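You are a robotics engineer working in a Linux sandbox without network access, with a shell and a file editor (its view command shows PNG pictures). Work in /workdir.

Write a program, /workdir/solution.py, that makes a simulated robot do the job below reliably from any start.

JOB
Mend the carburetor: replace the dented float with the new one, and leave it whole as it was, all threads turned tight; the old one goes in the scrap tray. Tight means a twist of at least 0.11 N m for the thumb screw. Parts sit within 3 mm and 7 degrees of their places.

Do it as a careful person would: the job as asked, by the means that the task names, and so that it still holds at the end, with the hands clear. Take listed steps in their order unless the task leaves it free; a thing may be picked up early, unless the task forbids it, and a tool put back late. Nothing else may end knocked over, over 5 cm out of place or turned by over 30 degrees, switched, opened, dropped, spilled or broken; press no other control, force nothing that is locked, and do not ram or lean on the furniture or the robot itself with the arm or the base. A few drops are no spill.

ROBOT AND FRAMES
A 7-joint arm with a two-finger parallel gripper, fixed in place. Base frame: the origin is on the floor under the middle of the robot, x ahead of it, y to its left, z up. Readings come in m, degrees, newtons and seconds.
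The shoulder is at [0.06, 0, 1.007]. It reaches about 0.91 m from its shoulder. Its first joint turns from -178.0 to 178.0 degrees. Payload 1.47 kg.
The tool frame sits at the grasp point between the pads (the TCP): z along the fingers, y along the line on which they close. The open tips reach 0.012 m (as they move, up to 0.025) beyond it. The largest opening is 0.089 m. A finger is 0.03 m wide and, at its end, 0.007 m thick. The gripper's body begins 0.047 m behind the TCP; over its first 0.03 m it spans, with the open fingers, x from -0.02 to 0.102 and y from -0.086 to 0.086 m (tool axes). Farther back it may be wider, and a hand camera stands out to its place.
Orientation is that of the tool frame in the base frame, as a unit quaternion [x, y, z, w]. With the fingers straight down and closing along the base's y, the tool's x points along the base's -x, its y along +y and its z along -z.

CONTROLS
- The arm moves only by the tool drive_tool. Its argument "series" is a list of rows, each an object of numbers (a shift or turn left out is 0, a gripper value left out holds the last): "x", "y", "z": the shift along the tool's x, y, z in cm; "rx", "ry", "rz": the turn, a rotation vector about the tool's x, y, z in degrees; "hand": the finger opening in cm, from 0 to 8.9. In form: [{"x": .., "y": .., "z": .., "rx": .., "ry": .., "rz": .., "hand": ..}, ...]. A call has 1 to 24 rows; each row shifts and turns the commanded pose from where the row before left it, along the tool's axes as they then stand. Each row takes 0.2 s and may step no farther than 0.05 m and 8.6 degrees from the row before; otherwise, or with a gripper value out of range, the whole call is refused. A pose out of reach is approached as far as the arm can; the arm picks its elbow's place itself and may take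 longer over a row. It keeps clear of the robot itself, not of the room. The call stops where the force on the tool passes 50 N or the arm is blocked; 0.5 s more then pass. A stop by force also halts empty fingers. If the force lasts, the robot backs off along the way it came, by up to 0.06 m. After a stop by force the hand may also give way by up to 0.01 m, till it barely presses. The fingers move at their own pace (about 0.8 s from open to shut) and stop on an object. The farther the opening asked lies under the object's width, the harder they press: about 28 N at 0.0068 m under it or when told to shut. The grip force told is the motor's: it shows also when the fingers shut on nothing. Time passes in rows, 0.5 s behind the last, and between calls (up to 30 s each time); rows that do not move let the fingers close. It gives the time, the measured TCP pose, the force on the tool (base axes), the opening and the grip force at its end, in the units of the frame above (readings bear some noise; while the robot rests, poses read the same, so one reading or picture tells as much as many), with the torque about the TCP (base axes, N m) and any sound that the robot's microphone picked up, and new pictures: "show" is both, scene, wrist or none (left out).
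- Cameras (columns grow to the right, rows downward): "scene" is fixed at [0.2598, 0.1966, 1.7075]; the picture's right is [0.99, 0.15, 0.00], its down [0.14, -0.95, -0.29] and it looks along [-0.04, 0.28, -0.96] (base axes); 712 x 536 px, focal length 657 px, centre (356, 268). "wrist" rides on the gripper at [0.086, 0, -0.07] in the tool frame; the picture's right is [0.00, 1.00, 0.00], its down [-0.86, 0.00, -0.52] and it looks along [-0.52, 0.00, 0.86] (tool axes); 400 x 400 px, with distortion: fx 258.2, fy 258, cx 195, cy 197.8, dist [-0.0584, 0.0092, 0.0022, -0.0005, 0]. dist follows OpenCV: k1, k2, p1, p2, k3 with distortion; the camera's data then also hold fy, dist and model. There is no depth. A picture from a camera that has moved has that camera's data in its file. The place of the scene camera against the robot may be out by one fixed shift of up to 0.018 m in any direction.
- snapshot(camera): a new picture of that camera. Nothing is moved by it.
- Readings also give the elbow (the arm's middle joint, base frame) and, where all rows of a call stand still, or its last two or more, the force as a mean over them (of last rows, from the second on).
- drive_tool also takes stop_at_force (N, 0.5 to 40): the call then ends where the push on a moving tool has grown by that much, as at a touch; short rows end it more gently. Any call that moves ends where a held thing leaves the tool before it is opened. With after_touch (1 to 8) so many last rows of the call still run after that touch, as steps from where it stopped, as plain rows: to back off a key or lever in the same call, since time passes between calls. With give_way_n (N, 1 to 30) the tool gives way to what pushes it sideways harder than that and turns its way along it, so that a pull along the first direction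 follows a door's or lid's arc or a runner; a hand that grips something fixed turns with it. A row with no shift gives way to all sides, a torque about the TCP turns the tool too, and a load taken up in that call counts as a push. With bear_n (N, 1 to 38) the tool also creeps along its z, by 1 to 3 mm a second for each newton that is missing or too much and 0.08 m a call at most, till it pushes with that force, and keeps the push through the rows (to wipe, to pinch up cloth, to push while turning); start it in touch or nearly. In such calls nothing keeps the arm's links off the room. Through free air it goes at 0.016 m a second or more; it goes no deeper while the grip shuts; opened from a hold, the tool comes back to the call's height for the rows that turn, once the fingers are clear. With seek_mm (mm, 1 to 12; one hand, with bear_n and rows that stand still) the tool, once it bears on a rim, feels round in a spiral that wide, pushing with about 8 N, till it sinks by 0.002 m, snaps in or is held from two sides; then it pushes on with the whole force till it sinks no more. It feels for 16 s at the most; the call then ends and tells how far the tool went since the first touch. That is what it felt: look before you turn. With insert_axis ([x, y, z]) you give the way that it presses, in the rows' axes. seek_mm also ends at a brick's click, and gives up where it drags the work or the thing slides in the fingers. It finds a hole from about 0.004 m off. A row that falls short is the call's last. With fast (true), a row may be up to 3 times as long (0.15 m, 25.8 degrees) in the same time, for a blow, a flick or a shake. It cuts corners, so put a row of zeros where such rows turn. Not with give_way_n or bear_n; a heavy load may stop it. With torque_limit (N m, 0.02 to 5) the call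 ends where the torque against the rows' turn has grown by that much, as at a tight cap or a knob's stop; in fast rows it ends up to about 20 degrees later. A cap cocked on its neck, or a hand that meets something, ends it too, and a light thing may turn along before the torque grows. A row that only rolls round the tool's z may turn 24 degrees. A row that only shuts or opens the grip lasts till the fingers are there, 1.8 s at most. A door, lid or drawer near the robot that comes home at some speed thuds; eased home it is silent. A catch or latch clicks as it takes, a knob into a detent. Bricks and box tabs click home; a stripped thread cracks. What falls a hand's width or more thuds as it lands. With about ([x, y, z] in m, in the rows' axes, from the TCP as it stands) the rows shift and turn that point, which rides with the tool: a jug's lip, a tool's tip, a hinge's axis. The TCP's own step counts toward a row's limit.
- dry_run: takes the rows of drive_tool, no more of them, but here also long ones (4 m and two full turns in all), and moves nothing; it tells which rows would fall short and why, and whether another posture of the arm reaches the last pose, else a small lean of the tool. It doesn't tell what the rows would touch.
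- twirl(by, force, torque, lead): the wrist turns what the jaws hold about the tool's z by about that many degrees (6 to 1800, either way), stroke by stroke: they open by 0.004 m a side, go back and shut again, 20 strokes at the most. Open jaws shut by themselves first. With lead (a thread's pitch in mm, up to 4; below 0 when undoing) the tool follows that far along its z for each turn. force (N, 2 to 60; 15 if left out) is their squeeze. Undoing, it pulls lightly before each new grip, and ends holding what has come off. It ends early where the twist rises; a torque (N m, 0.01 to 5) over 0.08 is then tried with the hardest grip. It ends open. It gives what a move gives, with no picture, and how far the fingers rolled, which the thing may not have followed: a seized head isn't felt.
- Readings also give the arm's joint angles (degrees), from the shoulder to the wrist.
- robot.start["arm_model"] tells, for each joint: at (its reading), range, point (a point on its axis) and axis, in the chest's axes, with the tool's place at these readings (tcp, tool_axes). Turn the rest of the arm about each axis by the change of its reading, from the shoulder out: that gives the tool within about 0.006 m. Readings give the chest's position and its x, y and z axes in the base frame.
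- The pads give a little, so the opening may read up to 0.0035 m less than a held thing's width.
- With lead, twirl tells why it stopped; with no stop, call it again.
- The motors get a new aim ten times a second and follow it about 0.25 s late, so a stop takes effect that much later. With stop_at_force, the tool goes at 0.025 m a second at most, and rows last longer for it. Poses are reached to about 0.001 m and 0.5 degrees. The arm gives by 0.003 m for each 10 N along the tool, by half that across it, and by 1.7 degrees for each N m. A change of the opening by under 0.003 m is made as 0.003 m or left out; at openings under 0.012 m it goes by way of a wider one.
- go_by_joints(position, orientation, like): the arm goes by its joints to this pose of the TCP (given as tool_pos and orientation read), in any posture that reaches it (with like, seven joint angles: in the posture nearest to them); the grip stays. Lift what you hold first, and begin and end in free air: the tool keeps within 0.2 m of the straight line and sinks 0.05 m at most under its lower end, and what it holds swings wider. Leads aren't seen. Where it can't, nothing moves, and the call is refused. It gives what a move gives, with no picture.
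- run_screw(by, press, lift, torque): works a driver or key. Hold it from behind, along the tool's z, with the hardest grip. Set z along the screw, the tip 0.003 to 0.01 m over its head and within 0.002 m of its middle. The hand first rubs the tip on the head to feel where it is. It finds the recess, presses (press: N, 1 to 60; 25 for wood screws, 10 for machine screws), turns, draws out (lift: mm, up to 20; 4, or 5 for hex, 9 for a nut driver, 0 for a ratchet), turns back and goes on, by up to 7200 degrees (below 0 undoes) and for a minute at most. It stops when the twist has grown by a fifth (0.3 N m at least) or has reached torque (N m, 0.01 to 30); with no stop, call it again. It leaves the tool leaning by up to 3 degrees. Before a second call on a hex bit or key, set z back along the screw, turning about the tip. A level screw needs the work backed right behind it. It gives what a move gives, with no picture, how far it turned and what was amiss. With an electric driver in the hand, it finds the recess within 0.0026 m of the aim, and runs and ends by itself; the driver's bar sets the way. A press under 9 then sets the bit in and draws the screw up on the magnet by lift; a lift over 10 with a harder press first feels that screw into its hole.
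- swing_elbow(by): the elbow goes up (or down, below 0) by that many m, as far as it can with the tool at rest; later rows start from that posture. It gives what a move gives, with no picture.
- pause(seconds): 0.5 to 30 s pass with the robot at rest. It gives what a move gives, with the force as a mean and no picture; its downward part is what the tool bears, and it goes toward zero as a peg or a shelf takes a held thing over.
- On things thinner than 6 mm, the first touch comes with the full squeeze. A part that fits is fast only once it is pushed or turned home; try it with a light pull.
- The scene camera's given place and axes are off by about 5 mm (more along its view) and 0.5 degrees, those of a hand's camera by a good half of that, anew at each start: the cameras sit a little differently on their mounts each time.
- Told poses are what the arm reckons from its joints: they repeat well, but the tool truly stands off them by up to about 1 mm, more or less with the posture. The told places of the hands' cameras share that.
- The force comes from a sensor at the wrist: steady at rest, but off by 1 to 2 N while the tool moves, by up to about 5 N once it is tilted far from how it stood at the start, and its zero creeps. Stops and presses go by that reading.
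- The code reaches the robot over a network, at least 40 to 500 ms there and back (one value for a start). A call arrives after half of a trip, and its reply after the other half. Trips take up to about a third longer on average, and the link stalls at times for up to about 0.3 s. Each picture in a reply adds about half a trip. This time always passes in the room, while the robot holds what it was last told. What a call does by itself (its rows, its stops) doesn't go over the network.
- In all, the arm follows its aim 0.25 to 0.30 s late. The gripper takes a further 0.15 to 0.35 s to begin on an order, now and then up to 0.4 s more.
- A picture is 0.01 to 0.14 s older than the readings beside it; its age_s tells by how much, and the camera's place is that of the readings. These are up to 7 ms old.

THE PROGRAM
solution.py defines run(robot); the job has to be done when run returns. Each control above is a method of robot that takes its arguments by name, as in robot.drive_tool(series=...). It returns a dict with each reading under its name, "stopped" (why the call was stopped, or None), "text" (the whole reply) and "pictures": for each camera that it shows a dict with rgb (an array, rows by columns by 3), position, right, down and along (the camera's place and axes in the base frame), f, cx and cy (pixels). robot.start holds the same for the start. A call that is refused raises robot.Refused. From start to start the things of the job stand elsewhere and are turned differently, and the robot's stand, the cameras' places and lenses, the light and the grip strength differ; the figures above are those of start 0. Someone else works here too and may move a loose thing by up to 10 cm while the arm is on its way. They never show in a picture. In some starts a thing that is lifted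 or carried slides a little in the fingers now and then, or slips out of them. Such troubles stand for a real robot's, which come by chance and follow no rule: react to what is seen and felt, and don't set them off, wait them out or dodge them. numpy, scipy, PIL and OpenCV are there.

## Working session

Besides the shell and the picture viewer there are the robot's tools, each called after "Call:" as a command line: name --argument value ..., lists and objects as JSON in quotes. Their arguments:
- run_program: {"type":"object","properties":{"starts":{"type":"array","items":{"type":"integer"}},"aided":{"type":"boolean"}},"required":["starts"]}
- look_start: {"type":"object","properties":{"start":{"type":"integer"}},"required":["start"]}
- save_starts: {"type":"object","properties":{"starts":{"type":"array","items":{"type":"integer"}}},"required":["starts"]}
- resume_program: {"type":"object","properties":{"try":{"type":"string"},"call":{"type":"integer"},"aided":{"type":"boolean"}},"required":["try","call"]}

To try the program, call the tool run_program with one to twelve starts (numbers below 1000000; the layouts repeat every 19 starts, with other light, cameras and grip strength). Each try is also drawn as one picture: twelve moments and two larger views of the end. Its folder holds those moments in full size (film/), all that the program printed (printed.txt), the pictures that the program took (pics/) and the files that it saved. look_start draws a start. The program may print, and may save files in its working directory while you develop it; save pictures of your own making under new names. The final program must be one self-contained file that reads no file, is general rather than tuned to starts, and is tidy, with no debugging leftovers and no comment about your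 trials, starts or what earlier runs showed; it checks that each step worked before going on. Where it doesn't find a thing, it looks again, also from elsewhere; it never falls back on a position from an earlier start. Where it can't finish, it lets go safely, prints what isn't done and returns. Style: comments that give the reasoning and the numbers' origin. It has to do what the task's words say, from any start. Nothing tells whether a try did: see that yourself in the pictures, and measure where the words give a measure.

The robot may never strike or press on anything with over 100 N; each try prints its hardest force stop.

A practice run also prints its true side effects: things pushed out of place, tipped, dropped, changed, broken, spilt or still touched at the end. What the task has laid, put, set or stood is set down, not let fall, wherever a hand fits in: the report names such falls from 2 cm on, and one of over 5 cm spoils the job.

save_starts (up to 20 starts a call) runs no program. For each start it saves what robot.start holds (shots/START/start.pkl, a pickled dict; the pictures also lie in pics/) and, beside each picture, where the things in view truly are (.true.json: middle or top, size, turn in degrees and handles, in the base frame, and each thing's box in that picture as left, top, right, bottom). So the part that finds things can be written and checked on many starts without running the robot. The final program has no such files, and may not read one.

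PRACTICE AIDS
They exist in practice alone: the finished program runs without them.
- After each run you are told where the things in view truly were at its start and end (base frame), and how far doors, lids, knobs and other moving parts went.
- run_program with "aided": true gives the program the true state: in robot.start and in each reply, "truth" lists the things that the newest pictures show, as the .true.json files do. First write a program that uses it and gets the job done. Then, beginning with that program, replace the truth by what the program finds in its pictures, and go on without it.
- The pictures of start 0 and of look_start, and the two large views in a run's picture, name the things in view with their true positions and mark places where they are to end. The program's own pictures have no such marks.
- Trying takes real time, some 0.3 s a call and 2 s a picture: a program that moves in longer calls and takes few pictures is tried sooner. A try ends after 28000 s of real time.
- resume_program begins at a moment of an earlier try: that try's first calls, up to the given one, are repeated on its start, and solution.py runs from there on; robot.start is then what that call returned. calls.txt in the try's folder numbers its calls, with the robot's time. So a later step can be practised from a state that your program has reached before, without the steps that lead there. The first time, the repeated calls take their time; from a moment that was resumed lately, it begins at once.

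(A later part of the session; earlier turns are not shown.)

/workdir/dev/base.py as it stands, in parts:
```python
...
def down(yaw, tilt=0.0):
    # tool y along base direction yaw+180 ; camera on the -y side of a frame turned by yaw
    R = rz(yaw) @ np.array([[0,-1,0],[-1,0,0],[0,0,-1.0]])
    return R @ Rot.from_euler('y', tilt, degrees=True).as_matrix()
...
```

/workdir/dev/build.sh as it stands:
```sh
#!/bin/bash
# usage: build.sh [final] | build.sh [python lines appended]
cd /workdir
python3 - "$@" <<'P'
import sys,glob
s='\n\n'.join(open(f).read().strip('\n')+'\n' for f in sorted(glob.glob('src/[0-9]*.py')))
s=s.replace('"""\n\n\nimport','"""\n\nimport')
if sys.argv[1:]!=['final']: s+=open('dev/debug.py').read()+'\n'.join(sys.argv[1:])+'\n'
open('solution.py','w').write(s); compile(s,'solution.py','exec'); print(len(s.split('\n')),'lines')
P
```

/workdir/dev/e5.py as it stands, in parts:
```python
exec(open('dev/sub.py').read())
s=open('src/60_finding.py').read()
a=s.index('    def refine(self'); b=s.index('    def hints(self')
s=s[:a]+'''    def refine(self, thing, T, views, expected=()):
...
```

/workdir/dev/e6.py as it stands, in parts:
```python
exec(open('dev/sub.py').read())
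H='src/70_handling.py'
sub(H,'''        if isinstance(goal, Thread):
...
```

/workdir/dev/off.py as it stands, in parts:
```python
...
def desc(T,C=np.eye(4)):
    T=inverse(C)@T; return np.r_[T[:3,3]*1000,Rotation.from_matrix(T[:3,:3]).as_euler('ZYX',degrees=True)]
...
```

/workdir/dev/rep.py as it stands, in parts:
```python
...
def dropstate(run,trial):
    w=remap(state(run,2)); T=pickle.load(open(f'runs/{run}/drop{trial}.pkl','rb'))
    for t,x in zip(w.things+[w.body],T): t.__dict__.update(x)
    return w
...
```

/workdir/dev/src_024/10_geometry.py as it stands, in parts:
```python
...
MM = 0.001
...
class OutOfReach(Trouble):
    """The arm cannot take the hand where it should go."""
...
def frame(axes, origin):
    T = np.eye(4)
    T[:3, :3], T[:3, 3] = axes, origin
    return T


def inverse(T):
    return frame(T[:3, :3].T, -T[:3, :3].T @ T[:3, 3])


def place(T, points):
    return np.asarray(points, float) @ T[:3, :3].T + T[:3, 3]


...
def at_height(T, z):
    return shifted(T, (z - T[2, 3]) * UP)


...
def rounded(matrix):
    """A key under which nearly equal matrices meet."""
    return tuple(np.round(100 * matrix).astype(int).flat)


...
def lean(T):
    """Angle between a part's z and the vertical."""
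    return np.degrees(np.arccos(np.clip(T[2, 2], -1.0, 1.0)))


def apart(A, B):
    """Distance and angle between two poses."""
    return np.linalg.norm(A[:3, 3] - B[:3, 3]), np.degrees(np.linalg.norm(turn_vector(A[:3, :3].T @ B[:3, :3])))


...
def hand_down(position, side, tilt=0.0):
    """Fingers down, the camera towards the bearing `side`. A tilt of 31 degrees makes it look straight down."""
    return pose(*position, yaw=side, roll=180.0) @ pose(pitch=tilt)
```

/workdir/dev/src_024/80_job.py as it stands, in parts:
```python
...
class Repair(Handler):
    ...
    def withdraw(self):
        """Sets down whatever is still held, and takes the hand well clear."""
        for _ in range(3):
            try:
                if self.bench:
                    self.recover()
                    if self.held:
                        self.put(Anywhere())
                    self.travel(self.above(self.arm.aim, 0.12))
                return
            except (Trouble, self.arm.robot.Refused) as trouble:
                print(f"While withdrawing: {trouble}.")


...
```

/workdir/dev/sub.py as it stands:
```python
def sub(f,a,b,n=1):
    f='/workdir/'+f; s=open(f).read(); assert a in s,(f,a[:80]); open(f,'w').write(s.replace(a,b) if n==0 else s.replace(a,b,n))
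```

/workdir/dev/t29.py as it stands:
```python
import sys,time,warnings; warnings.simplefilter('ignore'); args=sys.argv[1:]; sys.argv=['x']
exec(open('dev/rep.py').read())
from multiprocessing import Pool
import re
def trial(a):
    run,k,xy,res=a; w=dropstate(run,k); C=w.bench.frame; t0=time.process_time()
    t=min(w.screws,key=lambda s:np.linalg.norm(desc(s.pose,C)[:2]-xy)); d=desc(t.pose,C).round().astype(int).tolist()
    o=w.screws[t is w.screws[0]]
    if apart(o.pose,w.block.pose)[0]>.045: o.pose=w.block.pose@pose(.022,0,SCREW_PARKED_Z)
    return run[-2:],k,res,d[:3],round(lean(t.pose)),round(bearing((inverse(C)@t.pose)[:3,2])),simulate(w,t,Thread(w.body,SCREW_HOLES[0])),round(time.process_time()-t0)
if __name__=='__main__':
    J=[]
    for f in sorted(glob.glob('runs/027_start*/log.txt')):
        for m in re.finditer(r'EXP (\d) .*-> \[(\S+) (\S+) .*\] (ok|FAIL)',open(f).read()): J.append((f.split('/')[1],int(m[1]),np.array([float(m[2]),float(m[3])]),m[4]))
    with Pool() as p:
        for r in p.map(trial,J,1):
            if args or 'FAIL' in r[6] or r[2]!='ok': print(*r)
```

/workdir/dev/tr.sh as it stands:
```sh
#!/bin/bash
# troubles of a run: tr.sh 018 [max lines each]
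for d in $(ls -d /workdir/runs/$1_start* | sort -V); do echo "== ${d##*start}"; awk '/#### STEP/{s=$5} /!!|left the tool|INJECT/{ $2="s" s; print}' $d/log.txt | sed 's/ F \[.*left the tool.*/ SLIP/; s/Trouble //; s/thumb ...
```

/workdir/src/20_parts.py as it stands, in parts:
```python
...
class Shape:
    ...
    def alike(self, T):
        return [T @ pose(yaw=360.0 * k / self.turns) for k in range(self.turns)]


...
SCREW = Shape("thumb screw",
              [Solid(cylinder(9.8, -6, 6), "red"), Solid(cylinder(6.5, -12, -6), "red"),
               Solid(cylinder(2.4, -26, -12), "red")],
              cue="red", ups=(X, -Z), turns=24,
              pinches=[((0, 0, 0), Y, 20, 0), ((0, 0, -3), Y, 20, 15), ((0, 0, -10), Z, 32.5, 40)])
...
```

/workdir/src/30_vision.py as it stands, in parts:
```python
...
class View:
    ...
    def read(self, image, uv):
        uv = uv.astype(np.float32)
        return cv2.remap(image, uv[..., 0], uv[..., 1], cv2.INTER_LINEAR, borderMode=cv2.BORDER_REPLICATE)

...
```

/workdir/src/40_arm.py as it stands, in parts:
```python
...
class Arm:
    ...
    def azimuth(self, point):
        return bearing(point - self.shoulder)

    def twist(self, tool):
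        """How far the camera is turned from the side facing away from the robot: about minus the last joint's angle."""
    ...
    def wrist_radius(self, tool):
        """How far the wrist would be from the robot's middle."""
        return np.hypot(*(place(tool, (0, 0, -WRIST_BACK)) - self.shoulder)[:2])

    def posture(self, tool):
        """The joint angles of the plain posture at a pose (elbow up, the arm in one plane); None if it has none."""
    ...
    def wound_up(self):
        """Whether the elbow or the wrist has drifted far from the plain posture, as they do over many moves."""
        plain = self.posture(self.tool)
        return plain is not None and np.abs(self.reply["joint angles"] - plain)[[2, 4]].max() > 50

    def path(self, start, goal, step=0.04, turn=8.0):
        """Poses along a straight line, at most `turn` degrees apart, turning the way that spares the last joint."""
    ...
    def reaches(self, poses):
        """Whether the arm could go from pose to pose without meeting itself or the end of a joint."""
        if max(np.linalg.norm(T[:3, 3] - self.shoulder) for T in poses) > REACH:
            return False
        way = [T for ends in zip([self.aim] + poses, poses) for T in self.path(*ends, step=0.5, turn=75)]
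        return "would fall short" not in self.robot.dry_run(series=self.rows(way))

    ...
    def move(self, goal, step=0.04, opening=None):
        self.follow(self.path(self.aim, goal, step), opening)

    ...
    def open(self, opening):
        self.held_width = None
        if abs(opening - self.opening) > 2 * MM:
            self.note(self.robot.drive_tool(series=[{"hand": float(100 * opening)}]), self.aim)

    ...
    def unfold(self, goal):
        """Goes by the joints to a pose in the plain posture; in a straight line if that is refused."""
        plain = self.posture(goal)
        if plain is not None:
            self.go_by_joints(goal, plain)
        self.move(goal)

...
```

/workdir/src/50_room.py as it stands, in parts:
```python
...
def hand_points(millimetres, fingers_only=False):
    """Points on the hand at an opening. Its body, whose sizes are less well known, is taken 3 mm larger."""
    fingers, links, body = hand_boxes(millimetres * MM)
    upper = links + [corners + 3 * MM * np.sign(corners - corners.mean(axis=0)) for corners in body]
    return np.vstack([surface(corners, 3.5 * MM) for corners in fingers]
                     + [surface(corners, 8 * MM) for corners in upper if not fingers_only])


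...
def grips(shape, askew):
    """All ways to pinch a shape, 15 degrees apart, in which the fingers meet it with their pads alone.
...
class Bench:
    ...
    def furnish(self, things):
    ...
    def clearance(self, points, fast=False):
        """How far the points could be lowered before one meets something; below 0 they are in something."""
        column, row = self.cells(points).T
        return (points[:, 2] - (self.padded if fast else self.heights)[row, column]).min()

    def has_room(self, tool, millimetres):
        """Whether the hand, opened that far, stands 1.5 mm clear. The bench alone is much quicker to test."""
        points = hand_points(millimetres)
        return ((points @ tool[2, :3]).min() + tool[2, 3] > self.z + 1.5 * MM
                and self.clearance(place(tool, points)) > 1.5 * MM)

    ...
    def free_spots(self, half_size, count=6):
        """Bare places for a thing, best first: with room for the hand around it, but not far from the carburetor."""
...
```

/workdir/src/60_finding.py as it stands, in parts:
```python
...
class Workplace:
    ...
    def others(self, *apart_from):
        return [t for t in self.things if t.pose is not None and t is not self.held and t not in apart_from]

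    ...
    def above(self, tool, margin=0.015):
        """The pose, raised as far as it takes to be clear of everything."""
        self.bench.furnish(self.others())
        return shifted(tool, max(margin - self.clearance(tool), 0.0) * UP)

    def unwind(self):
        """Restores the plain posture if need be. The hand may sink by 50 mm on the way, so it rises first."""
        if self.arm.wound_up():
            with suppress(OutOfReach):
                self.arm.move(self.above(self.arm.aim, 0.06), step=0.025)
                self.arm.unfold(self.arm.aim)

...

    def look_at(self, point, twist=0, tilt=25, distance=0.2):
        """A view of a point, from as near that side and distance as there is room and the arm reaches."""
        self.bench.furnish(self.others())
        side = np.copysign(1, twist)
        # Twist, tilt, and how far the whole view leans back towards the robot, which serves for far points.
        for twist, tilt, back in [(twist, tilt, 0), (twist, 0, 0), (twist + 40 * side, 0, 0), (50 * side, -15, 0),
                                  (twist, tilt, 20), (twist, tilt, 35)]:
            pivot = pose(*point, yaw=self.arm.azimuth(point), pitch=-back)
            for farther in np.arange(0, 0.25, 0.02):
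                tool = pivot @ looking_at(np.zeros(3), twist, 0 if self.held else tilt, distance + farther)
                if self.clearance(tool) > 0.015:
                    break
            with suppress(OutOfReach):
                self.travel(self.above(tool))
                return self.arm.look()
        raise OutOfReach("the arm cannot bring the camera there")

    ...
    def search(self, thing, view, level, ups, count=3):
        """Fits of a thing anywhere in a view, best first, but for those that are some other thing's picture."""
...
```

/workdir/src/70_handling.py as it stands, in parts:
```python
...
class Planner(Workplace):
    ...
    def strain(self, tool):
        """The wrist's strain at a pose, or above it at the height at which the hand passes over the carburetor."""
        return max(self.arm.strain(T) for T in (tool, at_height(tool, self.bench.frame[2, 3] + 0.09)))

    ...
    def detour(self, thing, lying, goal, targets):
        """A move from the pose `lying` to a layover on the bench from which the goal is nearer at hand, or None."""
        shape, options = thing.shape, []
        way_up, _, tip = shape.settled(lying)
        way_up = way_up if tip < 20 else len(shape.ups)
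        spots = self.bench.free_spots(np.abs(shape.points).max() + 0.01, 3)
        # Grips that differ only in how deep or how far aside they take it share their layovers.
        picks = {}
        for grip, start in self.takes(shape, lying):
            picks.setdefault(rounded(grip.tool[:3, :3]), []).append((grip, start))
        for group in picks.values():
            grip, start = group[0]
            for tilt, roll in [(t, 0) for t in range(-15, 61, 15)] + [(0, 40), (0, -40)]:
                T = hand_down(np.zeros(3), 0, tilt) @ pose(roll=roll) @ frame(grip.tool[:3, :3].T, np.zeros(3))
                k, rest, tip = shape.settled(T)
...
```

```bash
cd /workdir && grep -n "go_by" runs/02[67]_start*/log.txt | cut -c1-190 | awk -F: '{print $1}' | uniq -c; grep -B3 -A2 "go_by.*\(force\|blocked\)" runs/027_start43/log.txt | cut -c1-230 | head -30
```

```text
      7 runs/026_start59/log.txt
      5 runs/026_start62/log.txt
      6 runs/026_start63/log.txt
      3 runs/026_start64/log.txt
      1 runs/026_start65/log.txt
      8 runs/026_start66/log.txt
      7 runs/026_start67/log.txt
      5 runs/026_start68/log.txt
     13 runs/026_start69/log.txt
      4 runs/026_start70/log.txt
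      6 runs/026_start71/log.txt
      6 runs/026_start72/log.txt
      4 runs/027_start38/log.txt
      4 runs/027_start39/log.txt
      9 runs/027_start40/log.txt
      4 runs/027_start41/log.txt
      4 runs/027_start42/log.txt
     38 runs/027_start43/log.txt
     28 runs/027_start44/log.txt
      6 runs/027_start45/log.txt
      6 runs/027_start46/log.txt
     13 runs/027_start47/log.txt
     21 runs/027_start48/log.txt
      5 runs/027_start49/log.txt
 548 1405.3   !! pick thumb screw OutOfReach the arm fell short
 549 1407.1   drive 6 {'stop_at_force': 14} [-297.6 -29.7 -44.7 | -137.9 -59.9 179.8] F [0.5, 0.7, 1.2] w 0.0329 J 26 83 -10 40 -116 -92 50  
 550 1408.3     drive 3  [-297.0 -30.0 7.0 | -138.0 -59.9 -180.0] F [0.3, 0.4, 1.0] w 0.0329 J 25 74 -5 48 -121 -91 52  
 551 1410.5     go_by 0  [-392.8 5.6 48.4 | 169.0 -76.9 -165.4] F [-0.4, -7.8, 4.5] w 0.0326 J 8 59 22 92 -92 -54 34 the force on the tool passed its limit at 81 N (the readings are from after the stop); the 
 552 1412.7     drive 8  [-299.3 -32.0 6.5 | -139.0 -60.2 -179.1] F [0.5, 0.5, 1.1] w 0.0377 J 21 74 4 48 -129 -88 55  
 553 1412.7     dry would fall short: row 2, 7, 8 (row 2: joint 6 at its end (1 is at the shoulder); short by 0.025 m and 0.0 degrees; another posture of the arm reaches 
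--
 557 1412.7   > pick thumb screw
 558 1434.2     drive 1  [-299.5 -31.9 7.0 | -139.3 -60.2 -178.9] F [0.9, 0.7, 1.2] w 0.0314 J 21 74 4 48 -129 -88 55  
 559 1435.0     drive 1  [-299.5 -31.9 7.0 | -139.3 -60.2 -178.9] F [0.7, 0.3, 1.2] w 0.0314 J 21 74 4 48 -129 -88 55  
 560 1437.4     go_by 0  [-400.1 -18.4 54.4 | -90.2 -62.3 106.6] F [-2.6, -9.3, 3.4] w 0.0333 J 15 66 18 79 -98 -67 11 the force on the tool passed its limit at 76 N (the readings are from after the stop); the 
 561 1439.7     drive 8  [-301.5 -31.2 5.7 | -138.8 -60.3 180.0] F [1.0, 0.8, 1.3] w 0.0314 J 24 73 -2 50 -123 -88 53  
 563 1441.3     drive 4  [-308.0 -35.5 94.8 | -137.7 -30.0 179.9] F [0.4, 0.1, 1.4] w 0.0314 J 39 54 -16 52 -138 -85 69  
--
 576 1463.4   drive 1  [-306.5 -34.5 62.7 | -137.5 -30.0 -179.9] F [0.6, 0.1, 1.1] w 0.03 J 39 55 -16 56 -138 -82 66  
 576 1463.4   > locate thumb screw
 577 1464.8     drive 4  [-306.2 -34.4 140.6 | -137.5 -29.8 -179.9] F [0.5, 0.1, 1.3] w 0.03 J 39 56 -18 40 -136 -94 74  
 578 1467.0     go_by 0  [-402.0 -13.9 191.4 | -105.3 -18.8 132.6] F [-0.8, -7.5, 1.8] w 0.0307 J 43 35 -16 74 -116 -60 26 the force on the tool passed its limit at 66 N (the readings are from after the stop); the 
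 579 1470.0     drive 8  [-308.2 -35.3 140.3 | -137.8 -29.6 -179.1] F [0.3, 0.1, 1.3] w 0.0229 J 37 58 -12 35 -141 -95 78  
 581 1473.0     drive 12  [-299.2 -54.6 60.1 | 137.1 -25.0 179.6] F [0.8, -1.0, 0.9] w 0.0229 J 76 24 -40 104 -151 -36 154  
 582 1473.8     PIC 119
 582 1473.8     = search thumb screw [-309.2 -34.7 -105.0 | -168.5 -89.8 32.7]1.00 [-309.2 -34.7 -105.2 | 96.8 -90.0 127.4]0.97 cpu 1.8
 583 1476.8     drive 2  [-300.4 -55.1 94.7 | 137.2 -24.3 -180.0] F [0.4, -1.1, 1.2] w 0.0229 J 84 25 -51 100 -147 -43 152  
 584 1479.3     go_by 0  [-393.3 -109.8 115.3 | 167.5 -45.9 170.9] F [0.9, -4.2, 3.0] w 0.0241 J 65 8 -23 125 -95 -18 73 the force on the tool passed its limit at 60 N (the readings are from after the stop); the 
 585 1481.2     drive 6  [-297.0 -54.4 87.3 | 137.7 -24.3 177.8] F [0.5, -1.1, 1.4] w 0.0229 J 91 28 -60 102 -141 -43 148  
 586 1482.2     drive 1  [-297.5 -54.7 95.6 | 137.9 -24.4 177.7] F [0.3, -1.0, 1.5] w 0.0233 J 92 28 -61 101 -142 -44 148  
```

```bash
cd /workdir && cat dev/off.py | head -30; dev/build.sh final; OMP_NUM_THREADS=1 timeout 560 python3 -u dev/t29.py; nproc
```

```text
import sys,glob,pickle; sys.path.insert(0,'dev')
exec(''.join(open(f).read() for f in sorted(glob.glob('src/[0-8]*.py'))))
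from mont import mont
np.set_printoptions(precision=2,suppress=True,linewidth=200)
def shots(run): return pickle.load(open(f'runs/{run}/shots.pkl','rb'))
def views(S,c,wood=None):
    fix=frame(turn_matrix(c[3:6]),c[:3]); wood=bench_colour([s['pic'] for s in S]) if wood is None else wood
    mount=np.mean([inverse(frame(s['R'],s['p']))@camera_pose(s['pic']) for s in S],0); u,_,vt=np.linalg.svd(mount[:3,:3]); mount[:3,:3]=u@vt
    return [View(s['pic'],wood,camera_pose(s['pic'])@fix,camera_pose(s['pic'])@inverse(mount),s['w']) for s in S]
def desc(T,C=np.eye(4)):
    T=inverse(C)@T; return np.r_[T[:3,3]*1000,Rotation.from_matrix(T[:3,:3]).as_euler('ZYX',degrees=True)]
def draw(v,items,size=480,margin=12,whole=False):
    E=[e for sh,T in items for e in visible_edges(sh,T,v,())[0]]
    uv=np.vstack([v.project(e[0]) for e in E]) if E and not whole else np.array([[12,12],[388,388.]])
    c=(uv.min(0)+uv.max(0))/2; h=max((uv.max(0)-uv.min(0)).max()/2+margin,20); k=size/(2*h)
    M=np.array([[k,0,size/2-k*c[0]],[0,k,size/2-k*c[1]]])
    im=cv2.warpAffine(v.rgb,M,(size,size),flags=cv2.INTER_CUBIC); im=(255*(im/255.)**.7).astype(np.uint8)
    for P,n,cue in E:
        px=v.project(P); off,good=find_edges(v,cue,px,n,2.5)
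        for p,o,g in zip(px,off,good):
            q=M@[*p,1]; cv2.circle(im,(int(q[0]*4),int(q[1]*4)),5,(0,255,255) if g and abs(o)<1.2 else (255,0,255),-1,cv2.LINE_AA,2)
    return im
2030 lines
38 1 FAIL [69, 17, -95] 90 -155 ['FAIL'] 24
38 3 FAIL [68, 17, -96] 90 -155 ['FAIL'] 22
39 1 FAIL [37, -23, 17] 68 -66 ['FAIL'] 73
40 0 FAIL [35, -27, 15] 90 -89 ['FAIL'] 59
40 3 FAIL [49, -4, 13] 0 65 ['Thr0/0 s0/0'] 0
41 2 FAIL [115, 50, -105] 90 -17 ['Lay15/0 s0/21', 'Sea59/30 s0/0', 'Thr0/0 s0/0'] 3
41 3 FAIL [115, 50, -105] 90 -17 ['Lay15/0 s0/21', 'Sea59/29 s0/0', 'Thr0/0 s0/0'] 3
42 2 FAIL [350, 5, -105] 90 86 ['Lay15/0 s0/25', 'Sea60/29 s0/0', 'Thr0/0 s0/0'] 8
43 0 FAIL [150, 53, -109] 180 -85 ['Lay*0/0 s0/33', 'Lay0/59 s0/14', 'Sea59/30 s0/0', 'Thr0/0 s0/0'] 12
43 4 FAIL [363, -13, -105] 90 119 ['FAIL'] 9
44 2 FAIL [109, 31, -109] 180 -78 ['Lay60/14 s0/0', 'Sea60/30 s15/0', 'Thr0/0 s0/0'] 5
45 1 FAIL [-6, -87, -109] 180 -93 ['FAIL'] 6
45 2 FAIL [126, 37, -105] 90 54 ['Lay14/0 s0/2', 'Sea60/30 s13/0', 'Thr0/0 s0/0'] 7
46 1 FAIL [108, 54, -105] 90 -175 ['Lay15/0 s0/0', 'Sea60/30 s8/0', 'Thr0/0 s0/0'] 5
47 5 FAIL [19, -91, -105] 90 -123 ['FAIL'] 8
49 1 FAIL [125, 53, -105] 71 -109 ['Lay10/15 s0/28', 'Sea60/30 s15/0', 'Thr0/0 s0/0'] 7
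2
```

```bash
cd /workdir && cat > dev/t31.py <<'E'
import sys,time,warnings; warnings.simplefilter('ignore'); sys.argv=['x']
exec(open('dev/rep.py').read())
from multiprocessing import Pool
def trial(a):
    run,k,xy=a; w=dropstate('027_start%d'%run,k); C=w.bench.frame
    t=min(w.screws,key=lambda s:np.linalg.norm(desc(s.pose,C)[:2]-xy)); w.bench.furnish(w.others(t)); out=[]; seen=set()
    for askew in (False,True):
      for T in SCREW.alike(t.pose):
        for g in grips(SCREW,askew):
            tool=T@g.tool
            if 180-lean(tool)>70 or w.bench.clearance(place(tool,hand_points(int(g.width/MM)+5,True)))<1.5*MM: continue
            if w.bench.has_room(tool,int(g.width/MM)+5):
                J=w.arm.posture(tool); key=(askew,)+rounded(tool[:3,:3]/5)
                if key in seen: continue
                seen.add(key); out.append((int(askew),round(180-lean(tool)),round(w.arm.twist(tool)),round(w.arm.wrist_radius(tool),2),None if J is None else J[4:].round().astype(int).tolist()))
    return a,place(inverse(C),w.arm.shoulder).round(2),len(out),sorted(out)[:8]
with Pool() as p:
    for r in p.map(trial,[(38,1,(69,17)),(39,1,(37,-23)),(40,0,(35,-27)),(43,4,(363,-13)),(45,1,(-6,-87)),(47,5,(19,-91))],1): print(*r)
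E
OMP_NUM_THREADS=1 timeout 560 python3 -u dev/t31.py
```

```text
(38, 1, (69, 17)) [ 0.12 -0.52  0.17] 0 []
(39, 1, (37, -23)) [-0.07 -0.41  0.17] 0 []
(40, 0, (35, -27)) [ 0.12 -0.47  0.17] 0 []
(43, 4, (363, -13)) [ 0.08 -0.41  0.17] 0 []
(45, 1, (-6, -87)) [ 0.02 -0.47  0.17] 0 []
(47, 5, (19, -91)) [ 0.03 -0.41  0.17] 0 []
```

```bash
cd /workdir && python3 - <<'E'
import glob,re
for f in sorted(glob.glob('runs/0[12]*_start*/log.txt')):
    r=f.split('/')[1]
    if int(r[:3]) in (27,28,29,30) or int(r[:3])<14: continue
    L=open(f).read().split('\n')
    if any('INJECT' in l for l in L): continue
    step=''
    for i,l in enumerate(L):
        if '#### STEP' in l: step=l.split('STEP')[1].strip()[:28]
        if 'slipped out' in l:
            pos=[re.search(r'\[([-\d. ]+)\|',x) for x in L[max(i-3,0):i] if 'drive' in x or 'twirl' in x]
            nxt=next((x for x in L[i:] if '= recognise' in x),'')
            print(r,step,'| at',pos[-1][1] if pos and pos[-1] else '','->',nxt.split('recognise')[-1][:70])
E
```

```text
016_start3 6 fit the new float | at -116.4 -131.4 39.7  ->  new float [-150.9 -115.0 -104.7 | -135.9 -0.0 -180.0] cpu 9.5
016_start4 1 take out the first screw | at 138.8 43.9 66.0  ->  thumb screw [183.7 -49.8 -105.2 | 84.2 -90.0 -87.9] cpu 2.0
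018_start17 9 tighten the first screw | at 47.2 -36.4 72.9  ->  thumb screw [50.2 -40.0 17.8 | 53.4 0.0 -0.0] cpu 2.5
018_start8 2 take out the second screw | at 109.4 68.7 92.1  ->  thumb screw [112.4 71.4 -105.2 | 74.5 -90.0 103.8] cpu 2.2
018_start9 10 tighten the second screw | at 150.3 96.9 68.3  ->  thumb screw [115.2 107.7 -103.0 | 138.3 0.0 -180.0] cpu 2.7
018_start9 10 tighten the second screw | at 192.7 -2.2 -19.7  ->  thumb screw [189.1 -4.3 -105.2 | 100.7 -90.0 -12.5] cpu 2.6
024_start58 3 lift off the air horn | at 251.4 -68.5 59.2  ->  air horn [214.0 -108.9 -115.0 | -8.8 -0.0 -0.0] 0.94 cpu 3.2
024_start60 6 fit the new float | at 56.0 -59.0 37.3  ->  new float [250.7 -92.3 -104.7 | -2.2 0.0 -0.0] 0.69 cpu 28.9
024_start61 10 tighten the second screw | at 131.6 -37.8 61.2  ->  thumb screw [124.7 -34.8 -105.2 | 96.5 -90.0 -22.8] 0.97 cpu 5.1
024_start62 1 take out the first screw | at 192.1 94.9 -19.9  -> 
026_start65 1 take out the first screw | at 121.2 26.3 61.6  ->  thumb screw [403.4 79.2 -105.2 | 119.2 -90.0 144.3] 0.95 cpu 4.2
026_start67 6 fit the new float | at 122.6 -7.9 43.8  ->  new float [136.5 -14.9 -104.7 | 160.8 0.0 0.0] 0.75 cpu 28.4
```

```bash
cd /workdir && cp -r src dev/src_030 && cat > /tmp/e1.py <<'E'
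exec(open('dev/sub.py').read())
s=open('src/60_finding.py').read()
a=s.index('    def unwind(self):'); b=s.index('    def look_at(self')
s=s[:a]+'''    def resting(self):
        """A pose high over the carburetor, far from the wall and the leaflet."""
        point = place(self.bench.frame, (0, -0.02, 0.2))
        return hand_down(point, self.arm.azimuth(point))

    def route(self, goal):
        """The legs of a way through free air: straight where that is clear, else up, across and down."""
        arm = self.arm
        self.bench.furnish(self.others())

        def lack(start, end):
            return 0.012 - min(self.clearance(T) for T in arm.path(start, end, 0.012))

        if lack(arm.aim, goal) < 2 * MM:
            return [goal]
        level = max(arm.aim[2, 3], goal[2, 3])
        level += max(lack(at_height(arm.aim, level), at_height(goal, level)), 0.0)
        return [at_height(arm.aim, level), at_height(goal, level), goal]

    def go(self, legs):
        for leg in legs:
            length, angle = apart(self.arm.aim, leg)
            if length > 1 * MM or angle > 1:
                self.arm.move(leg, step=0.025 if self.held else 0.04)

    def unwind(self):
        """Restores the plain posture if need be. That may swing the hand 0.2 m aside, so it is done in the open."""
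        arm, rest = self.arm, self.resting()
        for goal in (frame(arm.aim[:3, :3], rest[:3, 3]), rest):
            if arm.wound_up():
                with suppress(OutOfReach):
                    self.go(self.route(goal))
                with suppress(OutOfReach):
                    if apart(arm.aim, rest)[0] < 0.06:
                        arm.unfold(rest)

    def travel(self, goal):
        """Goes to a pose in free air. With a thing in the fingers the arm is unwound only if it has to be."""
        if not self.held or not self.arm.reaches(self.route(goal)):
            self.unwind()
        legs = self.route(goal)
        if not self.arm.reaches(legs):
            raise OutOfReach("the arm cannot get there")
        self.go(legs)

'''+s[b:]
open('src/60_finding.py','w').write(s)
sub('src/80_job.py','self.travel(self.above(self.arm.aim, 0.12))','self.travel(self.resting())')
sub('src/70_handling.py','''        spots = self.bench.free_spots(np.abs(shape.points).max() + 0.01, 3)
''','''        # Close to the robot the wrist is nearly straight, which leaves few grips to choose from.
        spots = sorted((spot for spot in self.bench.free_spots(np.abs(shape.points).max() + 0.01, 8)
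                        if np.linalg.norm(spot - lying[:3, 3]) > 0.03),
                       key=lambda spot: self.strain(hand_down(spot, self.arm.azimuth(spot))))[:3]
''')
E
python3 /tmp/e1.py && dev/build.sh && awk 'length>120' src/*.py; OMP_NUM_THREADS=1 timeout 560 python3 -u dev/t29.py all
```

```text
2188 lines
38 0 ok [-174, -108, -103] 69 2 ['Sea24/45 s8/0', 'Thr0/0 s0/0'] 2
38 1 FAIL [69, 17, -95] 90 -155 ['FAIL'] 23
38 2 ok [114, 74, -109] 180 -75 ['Lay0/59 s0/14', 'Sea60/29 s0/0', 'Thr0/0 s0/0'] 4
38 3 FAIL [68, 17, -96] 90 -155 ['FAIL'] 20
39 1 FAIL [37, -23, 17] 68 -66 ['FAIL'] 76
40 0 FAIL [35, -27, 15] 90 -89 ['FAIL'] 62
40 1 ok [141, -2, -105] 90 0 ['Lay0/0 s0/1', 'Sea59/30 s0/0', 'Thr0/0 s0/0'] 9
40 2 ok [204, 91, -91] 180 -115 ['Lay59/14 s0/0', 'Sea60/29 s15/0', 'Thr0/0 s0/0'] 14
40 3 FAIL [49, -4, 13] 0 65 ['Thr0/0 s0/0'] 0
41 0 ok [127, -16, -105] 90 43 ['Lay0/0 s0/5', 'Sea59/30 s0/0', 'Thr0/0 s0/0'] 11
41 1 ok [142, 81, -71] 0 87 ['Thr0/0 s0/0'] 0
41 2 FAIL [115, 50, -105] 90 -17 ['Lay15/0 s0/4', 'Sea59/30 s0/0', 'Thr0/0 s0/0'] 8
41 3 FAIL [115, 50, -105] 90 -17 ['Lay15/0 s0/4', 'Sea59/29 s0/0', 'Thr0/0 s0/0'] 8
42 0 ok [195, 95, -85] 0 95 ['Thr0/0 s0/0'] 0
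42 2 FAIL [350, 5, -105] 90 86 ['Lay30/0 s0/0', 'Sea60/29 s0/0', 'Thr0/0 s0/0'] 7
43 0 FAIL [150, 53, -109] 180 -85 ['Lay*0/0 s0/33', 'Lay0/59 s0/14', 'Sea59/30 s0/0', 'Thr0/0 s0/0'] 12
43 1 ok [129, -28, -105] 90 174 ['Lay0/0 s14/0', 'Sea60/30 s15/0', 'Thr0/0 s0/0'] 5
43 2 ok [-308, -37, -105] 90 43 ['Lay0/0 s0/0', 'Sea60/29 s15/0', 'Thr0/0 s0/0'] 5
43 3 ok [316, -78, -105] 90 -141 ['Lay14/0 s0/0', 'Sea60/29 s15/0', 'Thr0/0 s0/0'] 7
43 4 FAIL [363, -13, -105] 90 119 ['FAIL'] 8
44 0 ok [150, 52, -109] 180 -77 ['Lay14/45 s40/0', 'Sea59/30 s15/0', 'Thr0/0 s0/0'] 5
44 1 ok [177, 63, -109] 180 -77 ['Lay0/0 s0/19', 'Lay59/14 s0/0', 'Sea60/29 s15/0', 'Thr0/0 s0/0'] 14
44 2 FAIL [109, 31, -109] 180 -78 ['Lay60/14 s0/0', 'Sea60/30 s15/0', 'Thr0/0 s0/0'] 5
44 3 ok [190, -43, -104] 69 -16 ['Sea24/44 s0/0', 'Thr0/0 s0/0'] 1
44 4 ok [192, 101, -88] 90 -176 ['Lay0/0 s0/0', 'Sea60/29 s15/0', 'Thr0/0 s0/0'] 9
44 5 ok [224, 98, -109] 180 -78 ['Lay0/0 s0/15', 'Lay59/14 s0/0', 'Sea60/30 s15/0', 'Thr0/0 s0/0'] 16
45 0 ok [129, 35, -89] 0 85 ['Thr0/0 s0/0'] 0
45 1 FAIL [-6, -87, -109] 180 -93 ['FAIL'] 6
45 2 FAIL [126, 37, -105] 90 54 ['Lay14/0 s0/0', 'Sea60/30 s0/0', 'Thr0/0 s0/0'] 5
46 1 FAIL [108, 54, -105] 90 -175 ['Lay15/15 s0/0', 'Sea60/30 s11/0', 'Thr0/0 s0/0'] 5
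47 0 ok [108, 21, -105] 90 -22 ['Sea60/29 s0/0', 'Thr0/0 s0/0'] 1
47 1 ok [106, 65, -105] 90 141 ['Lay15/0 s0/0', 'Sea60/29 s14/0', 'Thr0/0 s0/0'] 7
47 2 ok [112, -69, -105] 90 77 ['Lay14/0 s0/0', 'Sea59/29 s14/0', 'Thr0/0 s0/0'] 11
47 3 ok [259, 259, -105] 90 179 ['Lay14/0 s0/0', 'Sea60/29 s14/0', 'Thr0/0 s0/0'] 7
47 5 FAIL [19, -91, -105] 90 -123 ['FAIL'] 8
48 0 ok [118, 66, -109] 180 -92 ['Lay14/45 s0/0', 'Sea60/30 s15/0', 'Thr0/0 s0/0'] 5
48 1 ok [33, 176, -105] 90 -150 ['Lay15/0 s21/0', 'Sea60/29 s15/0', 'Thr0/0 s0/0'] 5
48 2 ok [222, 57, -109] 180 -94 ['Lay15/45 s0/0', 'Sea60/29 s15/0', 'Thr0/0 s0/0'] 5
48 3 ok [161, 42, -109] 180 -91 ['Lay15/45 s0/0', 'Sea60/30 s15/0', 'Thr0/0 s0/0'] 5
48 4 ok [110, -128, -105] 90 166 ['Lay0/0 s33/0', 'Sea60/30 s15/0', 'Thr0/0 s0/0'] 7
48 5 ok [171, 51, -103] 68 -171 ['Sea24/45 s0/0', 'Thr0/0 s0/0'] 1
49 1 FAIL [125, 53, -105] 71 -109 ['Lay10/15 s0/28', 'Sea60/30 s15/0', 'Thr0/0 s0/0'] 6
```

Call:
run_program --starts '[73,74,75,76,77,78,79,80,81,82,83,84]' --aided true

```text
start 73: the program ran to its end; ended at 1303 s after 426 calls; force stops 0; side effects: none; picture: runs/031_start73/film.png
truly, at the start (base frame, m): new float middle [0.428, -0.059, 0.73], turned 38.0 degrees; air horn middle [0.466, 0.08, 0.854], turned -90.0 degrees; thumb screw middle [0.426, 0.13, 0.843], turned -90.0 degrees; thumb screw middle [0.426, 0.03, 0.843], turned -90.0 degrees; scrap top [0.523, 0.29, 0.724], turned -63.0 degrees; scrap tray middle [0.523, 0.29, 0.734], turned -63.0 degrees
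truly, at the end (base frame, m): air horn middle [0.466, 0.08, 0.854], turned -90.0 degrees; thumb screw middle [0.426, 0.13, 0.843], turned 158.0 degrees; thumb screw middle [0.426, 0.03, 0.843], turned 178.0 degrees; dented float middle [0.528, 0.295, 0.734], turned -62.0 degrees; scrap top [0.523, 0.29, 0.724], turned -63.0 degrees; screw block middle [0.56, -0.091, 0.729], turned -90.0 degrees; scrap tray middle [0.523, 0.29, 0.734], turned -63.0 degrees; leaflet middle [0.8, 0.144, 0.853], turned -97.0 degrees

start 74: the program ran to its end; ended at 1332 s after 427 calls; force stops 0; side effects: none; picture: runs/031_start74/film.png
truly, at the start (base frame, m): new float middle [0.335, 0.532, 0.73], turned -119.0 degrees; air horn middle [0.344, 0.386, 0.854], turned -45.0 degrees; thumb screw middle [0.28, 0.393, 0.843], turned -45.0 degrees; thumb screw middle [0.351, 0.322, 0.843], turned -45.0 degrees; scrap top [0.196, 0.573, 0.724], turned -28.0 degrees
truly, at the end (base frame, m): air horn middle [0.343, 0.386, 0.854], turned -45.0 degrees; thumb screw middle [0.28, 0.393, 0.843], turned -153.0 degrees; thumb screw middle [0.351, 0.322, 0.843], turned -158.0 degrees; dented float middle [0.196, 0.581, 0.734], turned -13.0 degrees; scrap top [0.196, 0.573, 0.724], turned -28.0 degrees; screw block middle [0.53, 0.332, 0.729], turned -45.0 degrees; scrap tray middle [0.196, 0.573, 0.734], turned -28.0 degrees; leaflet middle [0.507, 0.654, 0.853], turned -32.0 degrees

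start 75: the program ran to its end; ended at 1443 s after 493 calls; force stops 0; side effects: none; picture: runs/031_start75/film.png
truly, at the start (base frame, m): new float middle [0.45, 0.331, 0.73], turned -136.0 degrees; air horn middle [0.344, 0.457, 0.854], turned -45.0 degrees; thumb screw middle [0.28, 0.464, 0.843], turned -45.0 degrees; thumb screw middle [0.351, 0.393, 0.843], turned -45.0 degrees; scrap top [0.192, 0.588, 0.724], turned -158.0 degrees
truly, at the end (base frame, m): air horn middle [0.343, 0.457, 0.854], turned -45.0 degrees; thumb screw middle [0.28, 0.464, 0.843], turned -168.0 degrees; thumb screw middle [0.351, 0.393, 0.843], turned -114.0 degrees; dented float middle [0.193, 0.596, 0.734], turned -22.0 degrees; scrap top [0.192, 0.588, 0.724], turned -158.0 degrees; scrap tray middle [0.192, 0.588, 0.734], turned -158.0 degrees; screw block middle [0.531, 0.406, 0.729], turned -44.0 degrees; leaflet middle [0.477, 0.749, 0.853], turned -60.0 degrees

start 76: the program ran to its end; ended at 1447 s after 451 calls; force stops 0; side effects: none; picture: runs/031_start76/film.png
truly, at the start (base frame, m): new float middle [0.473, 0.334, 0.73], turned 129.0 degrees; air horn middle [0.344, 0.457, 0.854], turned -45.0 degrees; thumb screw middle [0.28, 0.464, 0.843], turned -45.0 degrees; thumb screw middle [0.351, 0.393, 0.843], turned -45.0 degrees; scrap top [0.251, 0.643, 0.724], turned -64.0 degrees; scrap tray middle [0.251, 0.643, 0.734], turned -64.0 degrees
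truly, at the end (base frame, m): air horn middle [0.343, 0.457, 0.854], turned -45.0 degrees; thumb screw middle [0.28, 0.464, 0.843], turned -148.0 degrees; thumb screw middle [0.351, 0.393, 0.843], turned -123.0 degrees; dented float middle [0.253, 0.652, 0.734], turned -18.0 degrees; scrap top [0.251, 0.643, 0.724], turned -64.0 degrees; screw block middle [0.53, 0.403, 0.729], turned -45.0 degrees; scrap tray middle [0.251, 0.643, 0.734], turned -64.0 degrees; leaflet middle [0.572, 0.662, 0.853], turned -54.0 degrees

start 77: the program ran to its end; ended at 1302 s after 447 calls; force stops 0; side effects: none; picture: runs/031_start77/film.png
truly, at the start (base frame, m): new float middle [0.496, -0.225, 0.73], turned 178.0 degrees; air horn middle [0.466, -0.07, 0.854], turned -90.0 degrees; thumb screw middle [0.426, -0.02, 0.843], turned -90.0 degrees; thumb screw middle [0.426, -0.12, 0.843], turned -90.0 degrees; scrap top [0.563, 0.122, 0.724], turned -90.0 degrees; coil lead middle [0.492, -0.474, 0.816]; lead boot middle [0.482, -0.54, 0.865], turned -90.0 degrees; screw block middle [0.56, -0.24, 0.729], turned -90.0 degrees; lead boot middle [0.368, -0.445, 0.729], turned -91.0 degrees; lead boot middle [0.4, -0.511, 0.729], turned 0.0 degrees; lead boot middle [0.334, -0.511, 0.729], turned 0.0 degrees
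truly, at the end (base frame, m): air horn middle [0.466, -0.07, 0.854], turned -90.0 degrees; thumb screw middle [0.426, -0.02, 0.843], turned -143.0 degrees; thumb screw middle [0.426, -0.12, 0.843], turned 78.0 degrees; dented float middle [0.571, 0.123, 0.734], turned -89.0 degrees; scrap top [0.563, 0.122, 0.724], turned -90.0 degrees; screw block middle [0.561, -0.24, 0.729], turned -90.0 degrees; scrap tray middle [0.563, 0.122, 0.734], turned -90.0 degrees; leaflet middle [0.765, -0.072, 0.853], turned -87.0 degrees

start 78: the program ran to its end; ended at 1416 s after 473 calls; force stops 0; side effects: none; picture: runs/031_start78/film.png
truly, at the start (base frame, m): new float middle [0.285, 0.305, 0.73], turned 0.0 degrees; air horn middle [0.308, 0.421, 0.854], turned -45.0 degrees; thumb screw middle [0.245, 0.429, 0.843], turned -45.0 degrees; thumb screw middle [0.315, 0.358, 0.843], turned -45.0 degrees; scrap top [0.125, 0.586, 0.724], turned -21.0 degrees; screw block middle [0.495, 0.368, 0.729], turned -45.0 degrees
truly, at the end (base frame, m): air horn middle [0.308, 0.421, 0.854], turned -45.0 degrees; thumb screw middle [0.245, 0.429, 0.843], turned -149.0 degrees; thumb screw middle [0.315, 0.358, 0.843], turned -176.0 degrees; dented float middle [0.125, 0.593, 0.734], turned -5.0 degrees; scrap top [0.125, 0.586, 0.724], turned -21.0 degrees; screw block middle [0.497, 0.367, 0.729], turned -44.0 degrees; scrap tray middle [0.125, 0.586, 0.734], turned -21.0 degrees; leaflet middle [0.477, 0.687, 0.853], turned -53.0 degrees

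start 79: the program ran to its end; ended at 1563 s after 453 calls; force stops 0; side effects: none; picture: runs/031_start79/film.png
truly, at the start (base frame, m): new float middle [0.521, 0.211, 0.73], turned 131.0 degrees; air horn middle [0.379, 0.351, 0.854], turned -45.0 degrees; thumb screw middle [0.315, 0.358, 0.843], turned -45.0 degrees; thumb screw middle [0.386, 0.287, 0.843], turned -45.0 degrees; scrap top [0.293, 0.523, 0.724], turned -36.0 degrees; scrap tray middle [0.293, 0.523, 0.734], turned -36.0 degrees
truly, at the end (base frame, m): air horn middle [0.379, 0.351, 0.854], turned -45.0 degrees; thumb screw middle [0.315, 0.358, 0.843], turned -66.0 degrees; thumb screw middle [0.386, 0.287, 0.843], turned 49.0 degrees; dented float middle [0.294, 0.531, 0.734], turned -21.0 degrees; scrap top [0.293, 0.523, 0.724], turned -36.0 degrees; scrap tray middle [0.293, 0.523, 0.734], turned -36.0 degrees; screw block middle [0.565, 0.298, 0.729], turned -45.0 degrees; leaflet middle [0.572, 0.596, 0.853], turned -39.0 degrees

start 80: the program ran to its end; ended at 1298 s after 439 calls; force stops 0; side effects: none; picture: runs/031_start80/film.png
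truly, at the start (base frame, m): new float middle [0.395, -0.26, 0.73], turned 132.0 degrees; air horn middle [0.466, -0.07, 0.854], turned -90.0 degrees; thumb screw middle [0.426, -0.02, 0.843], turned -90.0 degrees; thumb screw middle [0.426, -0.12, 0.843], turned -90.0 degrees; scrap top [0.454, 0.178, 0.724], turned -71.0 degrees
truly, at the end (base frame, m): air horn middle [0.466, -0.07, 0.854], turned -90.0 degrees; thumb screw middle [0.426, -0.02, 0.843], turned -144.0 degrees; thumb screw middle [0.426, -0.12, 0.843], turned -104.0 degrees; dented float middle [0.461, 0.182, 0.734], turned -72.0 degrees; scrap top [0.454, 0.178, 0.724], turned -71.0 degrees; screw block middle [0.559, -0.239, 0.729], turned -91.0 degrees; leaflet middle [0.743, -0.167, 0.853], turned -96.0 degrees; scrap tray middle [0.454, 0.178, 0.734], turned -71.0 degrees

start 81: the program ran to its end; ended at 1368 s after 462 calls; force stops 0; side effects: none; picture: runs/031_start81/film.png
truly, at the start (base frame, m): new float middle [0.489, -0.075, 0.73], turned 178.0 degrees; air horn middle [0.466, 0.08, 0.854], turned -90.0 degrees; thumb screw middle [0.426, 0.13, 0.843], turned -90.0 degrees; thumb screw middle [0.426, 0.03, 0.843], turned -90.0 degrees; scrap top [0.551, 0.251, 0.724], turned -95.0 degrees
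truly, at the end (base frame, m): air horn middle [0.466, 0.08, 0.854], turned -90.0 degrees; thumb screw middle [0.426, 0.13, 0.843], turned 161.0 degrees; thumb screw middle [0.426, 0.03, 0.843], turned 149.0 degrees; dented float middle [0.558, 0.253, 0.734], turned -65.0 degrees; scrap top [0.551, 0.251, 0.724], turned -95.0 degrees; scrap tray middle [0.551, 0.251, 0.734], turned -95.0 degrees; screw block middle [0.56, -0.088, 0.729], turned -90.0 degrees; leaflet middle [0.781, 0.195, 0.853], turned -89.0 degrees

start 82: the program ran to its end; ended at 1507 s after 552 calls; force stops 0; side effects: cb screw0 on the floor; picture: runs/031_start82/film.png
truly, at the start (base frame, m): new float middle [0.384, 0.205, 0.73], turned -34.0 degrees; air horn middle [0.344, 0.386, 0.854], turned -45.0 degrees; thumb screw middle [0.28, 0.393, 0.843], turned -45.0 degrees; thumb screw middle [0.351, 0.322, 0.843], turned -45.0 degrees; scrap top [0.287, 0.611, 0.724], turned -54.0 degrees
truly, at the end (base frame, m): air horn middle [0.343, 0.386, 0.854], turned -45.0 degrees; thumb screw middle [0.351, 0.322, 0.843], turned -167.0 degrees; screw block middle [0.53, 0.332, 0.729], turned -44.0 degrees; leaflet middle [0.611, 0.493, 0.853], turned -34.0 degrees; scrap tray middle [0.287, 0.611, 0.734], turned -54.0 degrees
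Stopped: the thumb screw was not found. Not done: tighten the second screw; see that the dented float is still in the tray.

start 83: the program ran to its end; ended at 1645 s after 603 calls; force stops 0; side effects: none; picture: runs/031_start83/film.png
truly, at the start (base frame, m): new float middle [0.513, 0.247, 0.73], turned -120.0 degrees; air horn middle [0.379, 0.351, 0.854], turned -45.0 degrees; thumb screw middle [0.315, 0.358, 0.843], turned -45.0 degrees; thumb screw middle [0.386, 0.287, 0.843], turned -45.0 degrees; scrap top [0.217, 0.471, 0.724], turned -25.0 degrees; scrap tray middle [0.217, 0.471, 0.734], turned -25.0 degrees; leaflet middle [0.525, 0.645, 0.853], turned -33.0 degrees
truly, at the end (base frame, m): air horn middle [0.379, 0.351, 0.854], turned -45.0 degrees; thumb screw middle [0.315, 0.358, 0.843], turned -56.0 degrees; thumb screw middle [0.386, 0.287, 0.843], turned -98.0 degrees; dented float middle [0.217, 0.479, 0.734], turned -9.0 degrees; scrap top [0.217, 0.471, 0.724], turned -25.0 degrees; scrap tray middle [0.217, 0.471, 0.734], turned -25.0 degrees; screw block middle [0.567, 0.304, 0.729], turned -46.0 degrees; leaflet middle [0.525, 0.645, 0.853], turned -33.0 degrees

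start 84: the program ran to its end; ended at 1418 s after 464 calls; force stops 0; side effects: none; picture: runs/031_start84/film.png
truly, at the start (base frame, m): new float middle [0.572, 0.157, 0.73], turned 93.0 degrees; air horn middle [0.616, 0.28, 0.854], turned -90.0 degrees; thumb screw middle [0.576, 0.33, 0.843], turned -90.0 degrees; thumb screw middle [0.576, 0.23, 0.843], turned -90.0 degrees; scrap top [0.487, 0.259, 0.724], turned -7.0 degrees; lead boot middle [0.632, -0.19, 0.865], turned -90.0 degrees; coil lead middle [0.642, -0.124, 0.816]; lead boot middle [0.518, -0.095, 0.729], turned -91.0 degrees; scrap tray middle [0.487, 0.259, 0.734], turned -7.0 degrees; lead boot middle [0.484, -0.161, 0.729], turned 0.0 degrees
truly, at the end (base frame, m): air horn middle [0.616, 0.28, 0.854], turned -90.0 degrees; thumb screw middle [0.576, 0.33, 0.843], turned 175.0 degrees; thumb screw middle [0.576, 0.23, 0.843], turned -157.0 degrees; dented float middle [0.486, 0.261, 0.734], turned 56.0 degrees; scrap top [0.487, 0.259, 0.724], turned -7.0 degrees; scrap tray middle [0.487, 0.259, 0.734], turned -7.0 degrees; screw block middle [0.712, 0.11, 0.729], turned -91.0 degrees; leaflet middle [0.917, 0.351, 0.853], turned -92.0 degrees
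```

```bash
cd /workdir && dev/tr.sh 031 10; grep -n "left the tool" runs/031_start8[23]/log.txt | cut -c1-220
```

```text
== 73
== 74
== 75
  325 s7 drive 11 [112.7 -9.5 49.9 | 89.9 0.0 179.9] SLIP 
== 76
== 77
== 78
== 79
== 80
== 81
  292 s7 !! pick baffle the baffle is not where it was 
== 82
  247 s6 !! pick new float the new float is not where it was x2
  363 s8 drive 11 [-133.8 -28.3 70.2 | -179.9 0.0 179.7] SLIP 
  454 s10 drive 8 [29.7 -45.0 77.7 | 97.8 -0.3 179.8] SLIP 
  504 s10 !! locate screw Lost the screw was not found x2
== 83
  360 s9 !! pick screw the screw is not where it was 
  391 s9 drive 8 [90.9 1.4 69.4 | 75.4 0.1 179.9] SLIP 
== 84
runs/031_start82/log.txt:445: 363 1011.2     drive 11  [-133.8 -28.3 70.2 | -179.9 0.0 179.7] F [-0.1, 0.3, 0.2] w 0.0296 J 59 8 11 119 -2 54 -64 stopped in row 5: the held thing left the tool; the commanded pose is now 
runs/031_start82/log.txt:549: 454 1290.7     drive 8  [29.7 -45.0 77.7 | 97.8 -0.3 179.8] F [-0.3, 0.1, 0.1] w 0.0 J 35 -4 16 131 1 53 -3 stopped in row 5: the held thing left the tool; the commanded pose is now the meas
runs/031_start83/log.txt:466: 391  970.5     drive 8  [90.9 1.4 69.4 | 75.4 0.1 179.9] F [0.2, 0.2, 0.0] w 0.0 J 40 6 -3 120 0 54 6 stopped in row 6: the held thing left the tool; the commanded pose is now the measured o
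```

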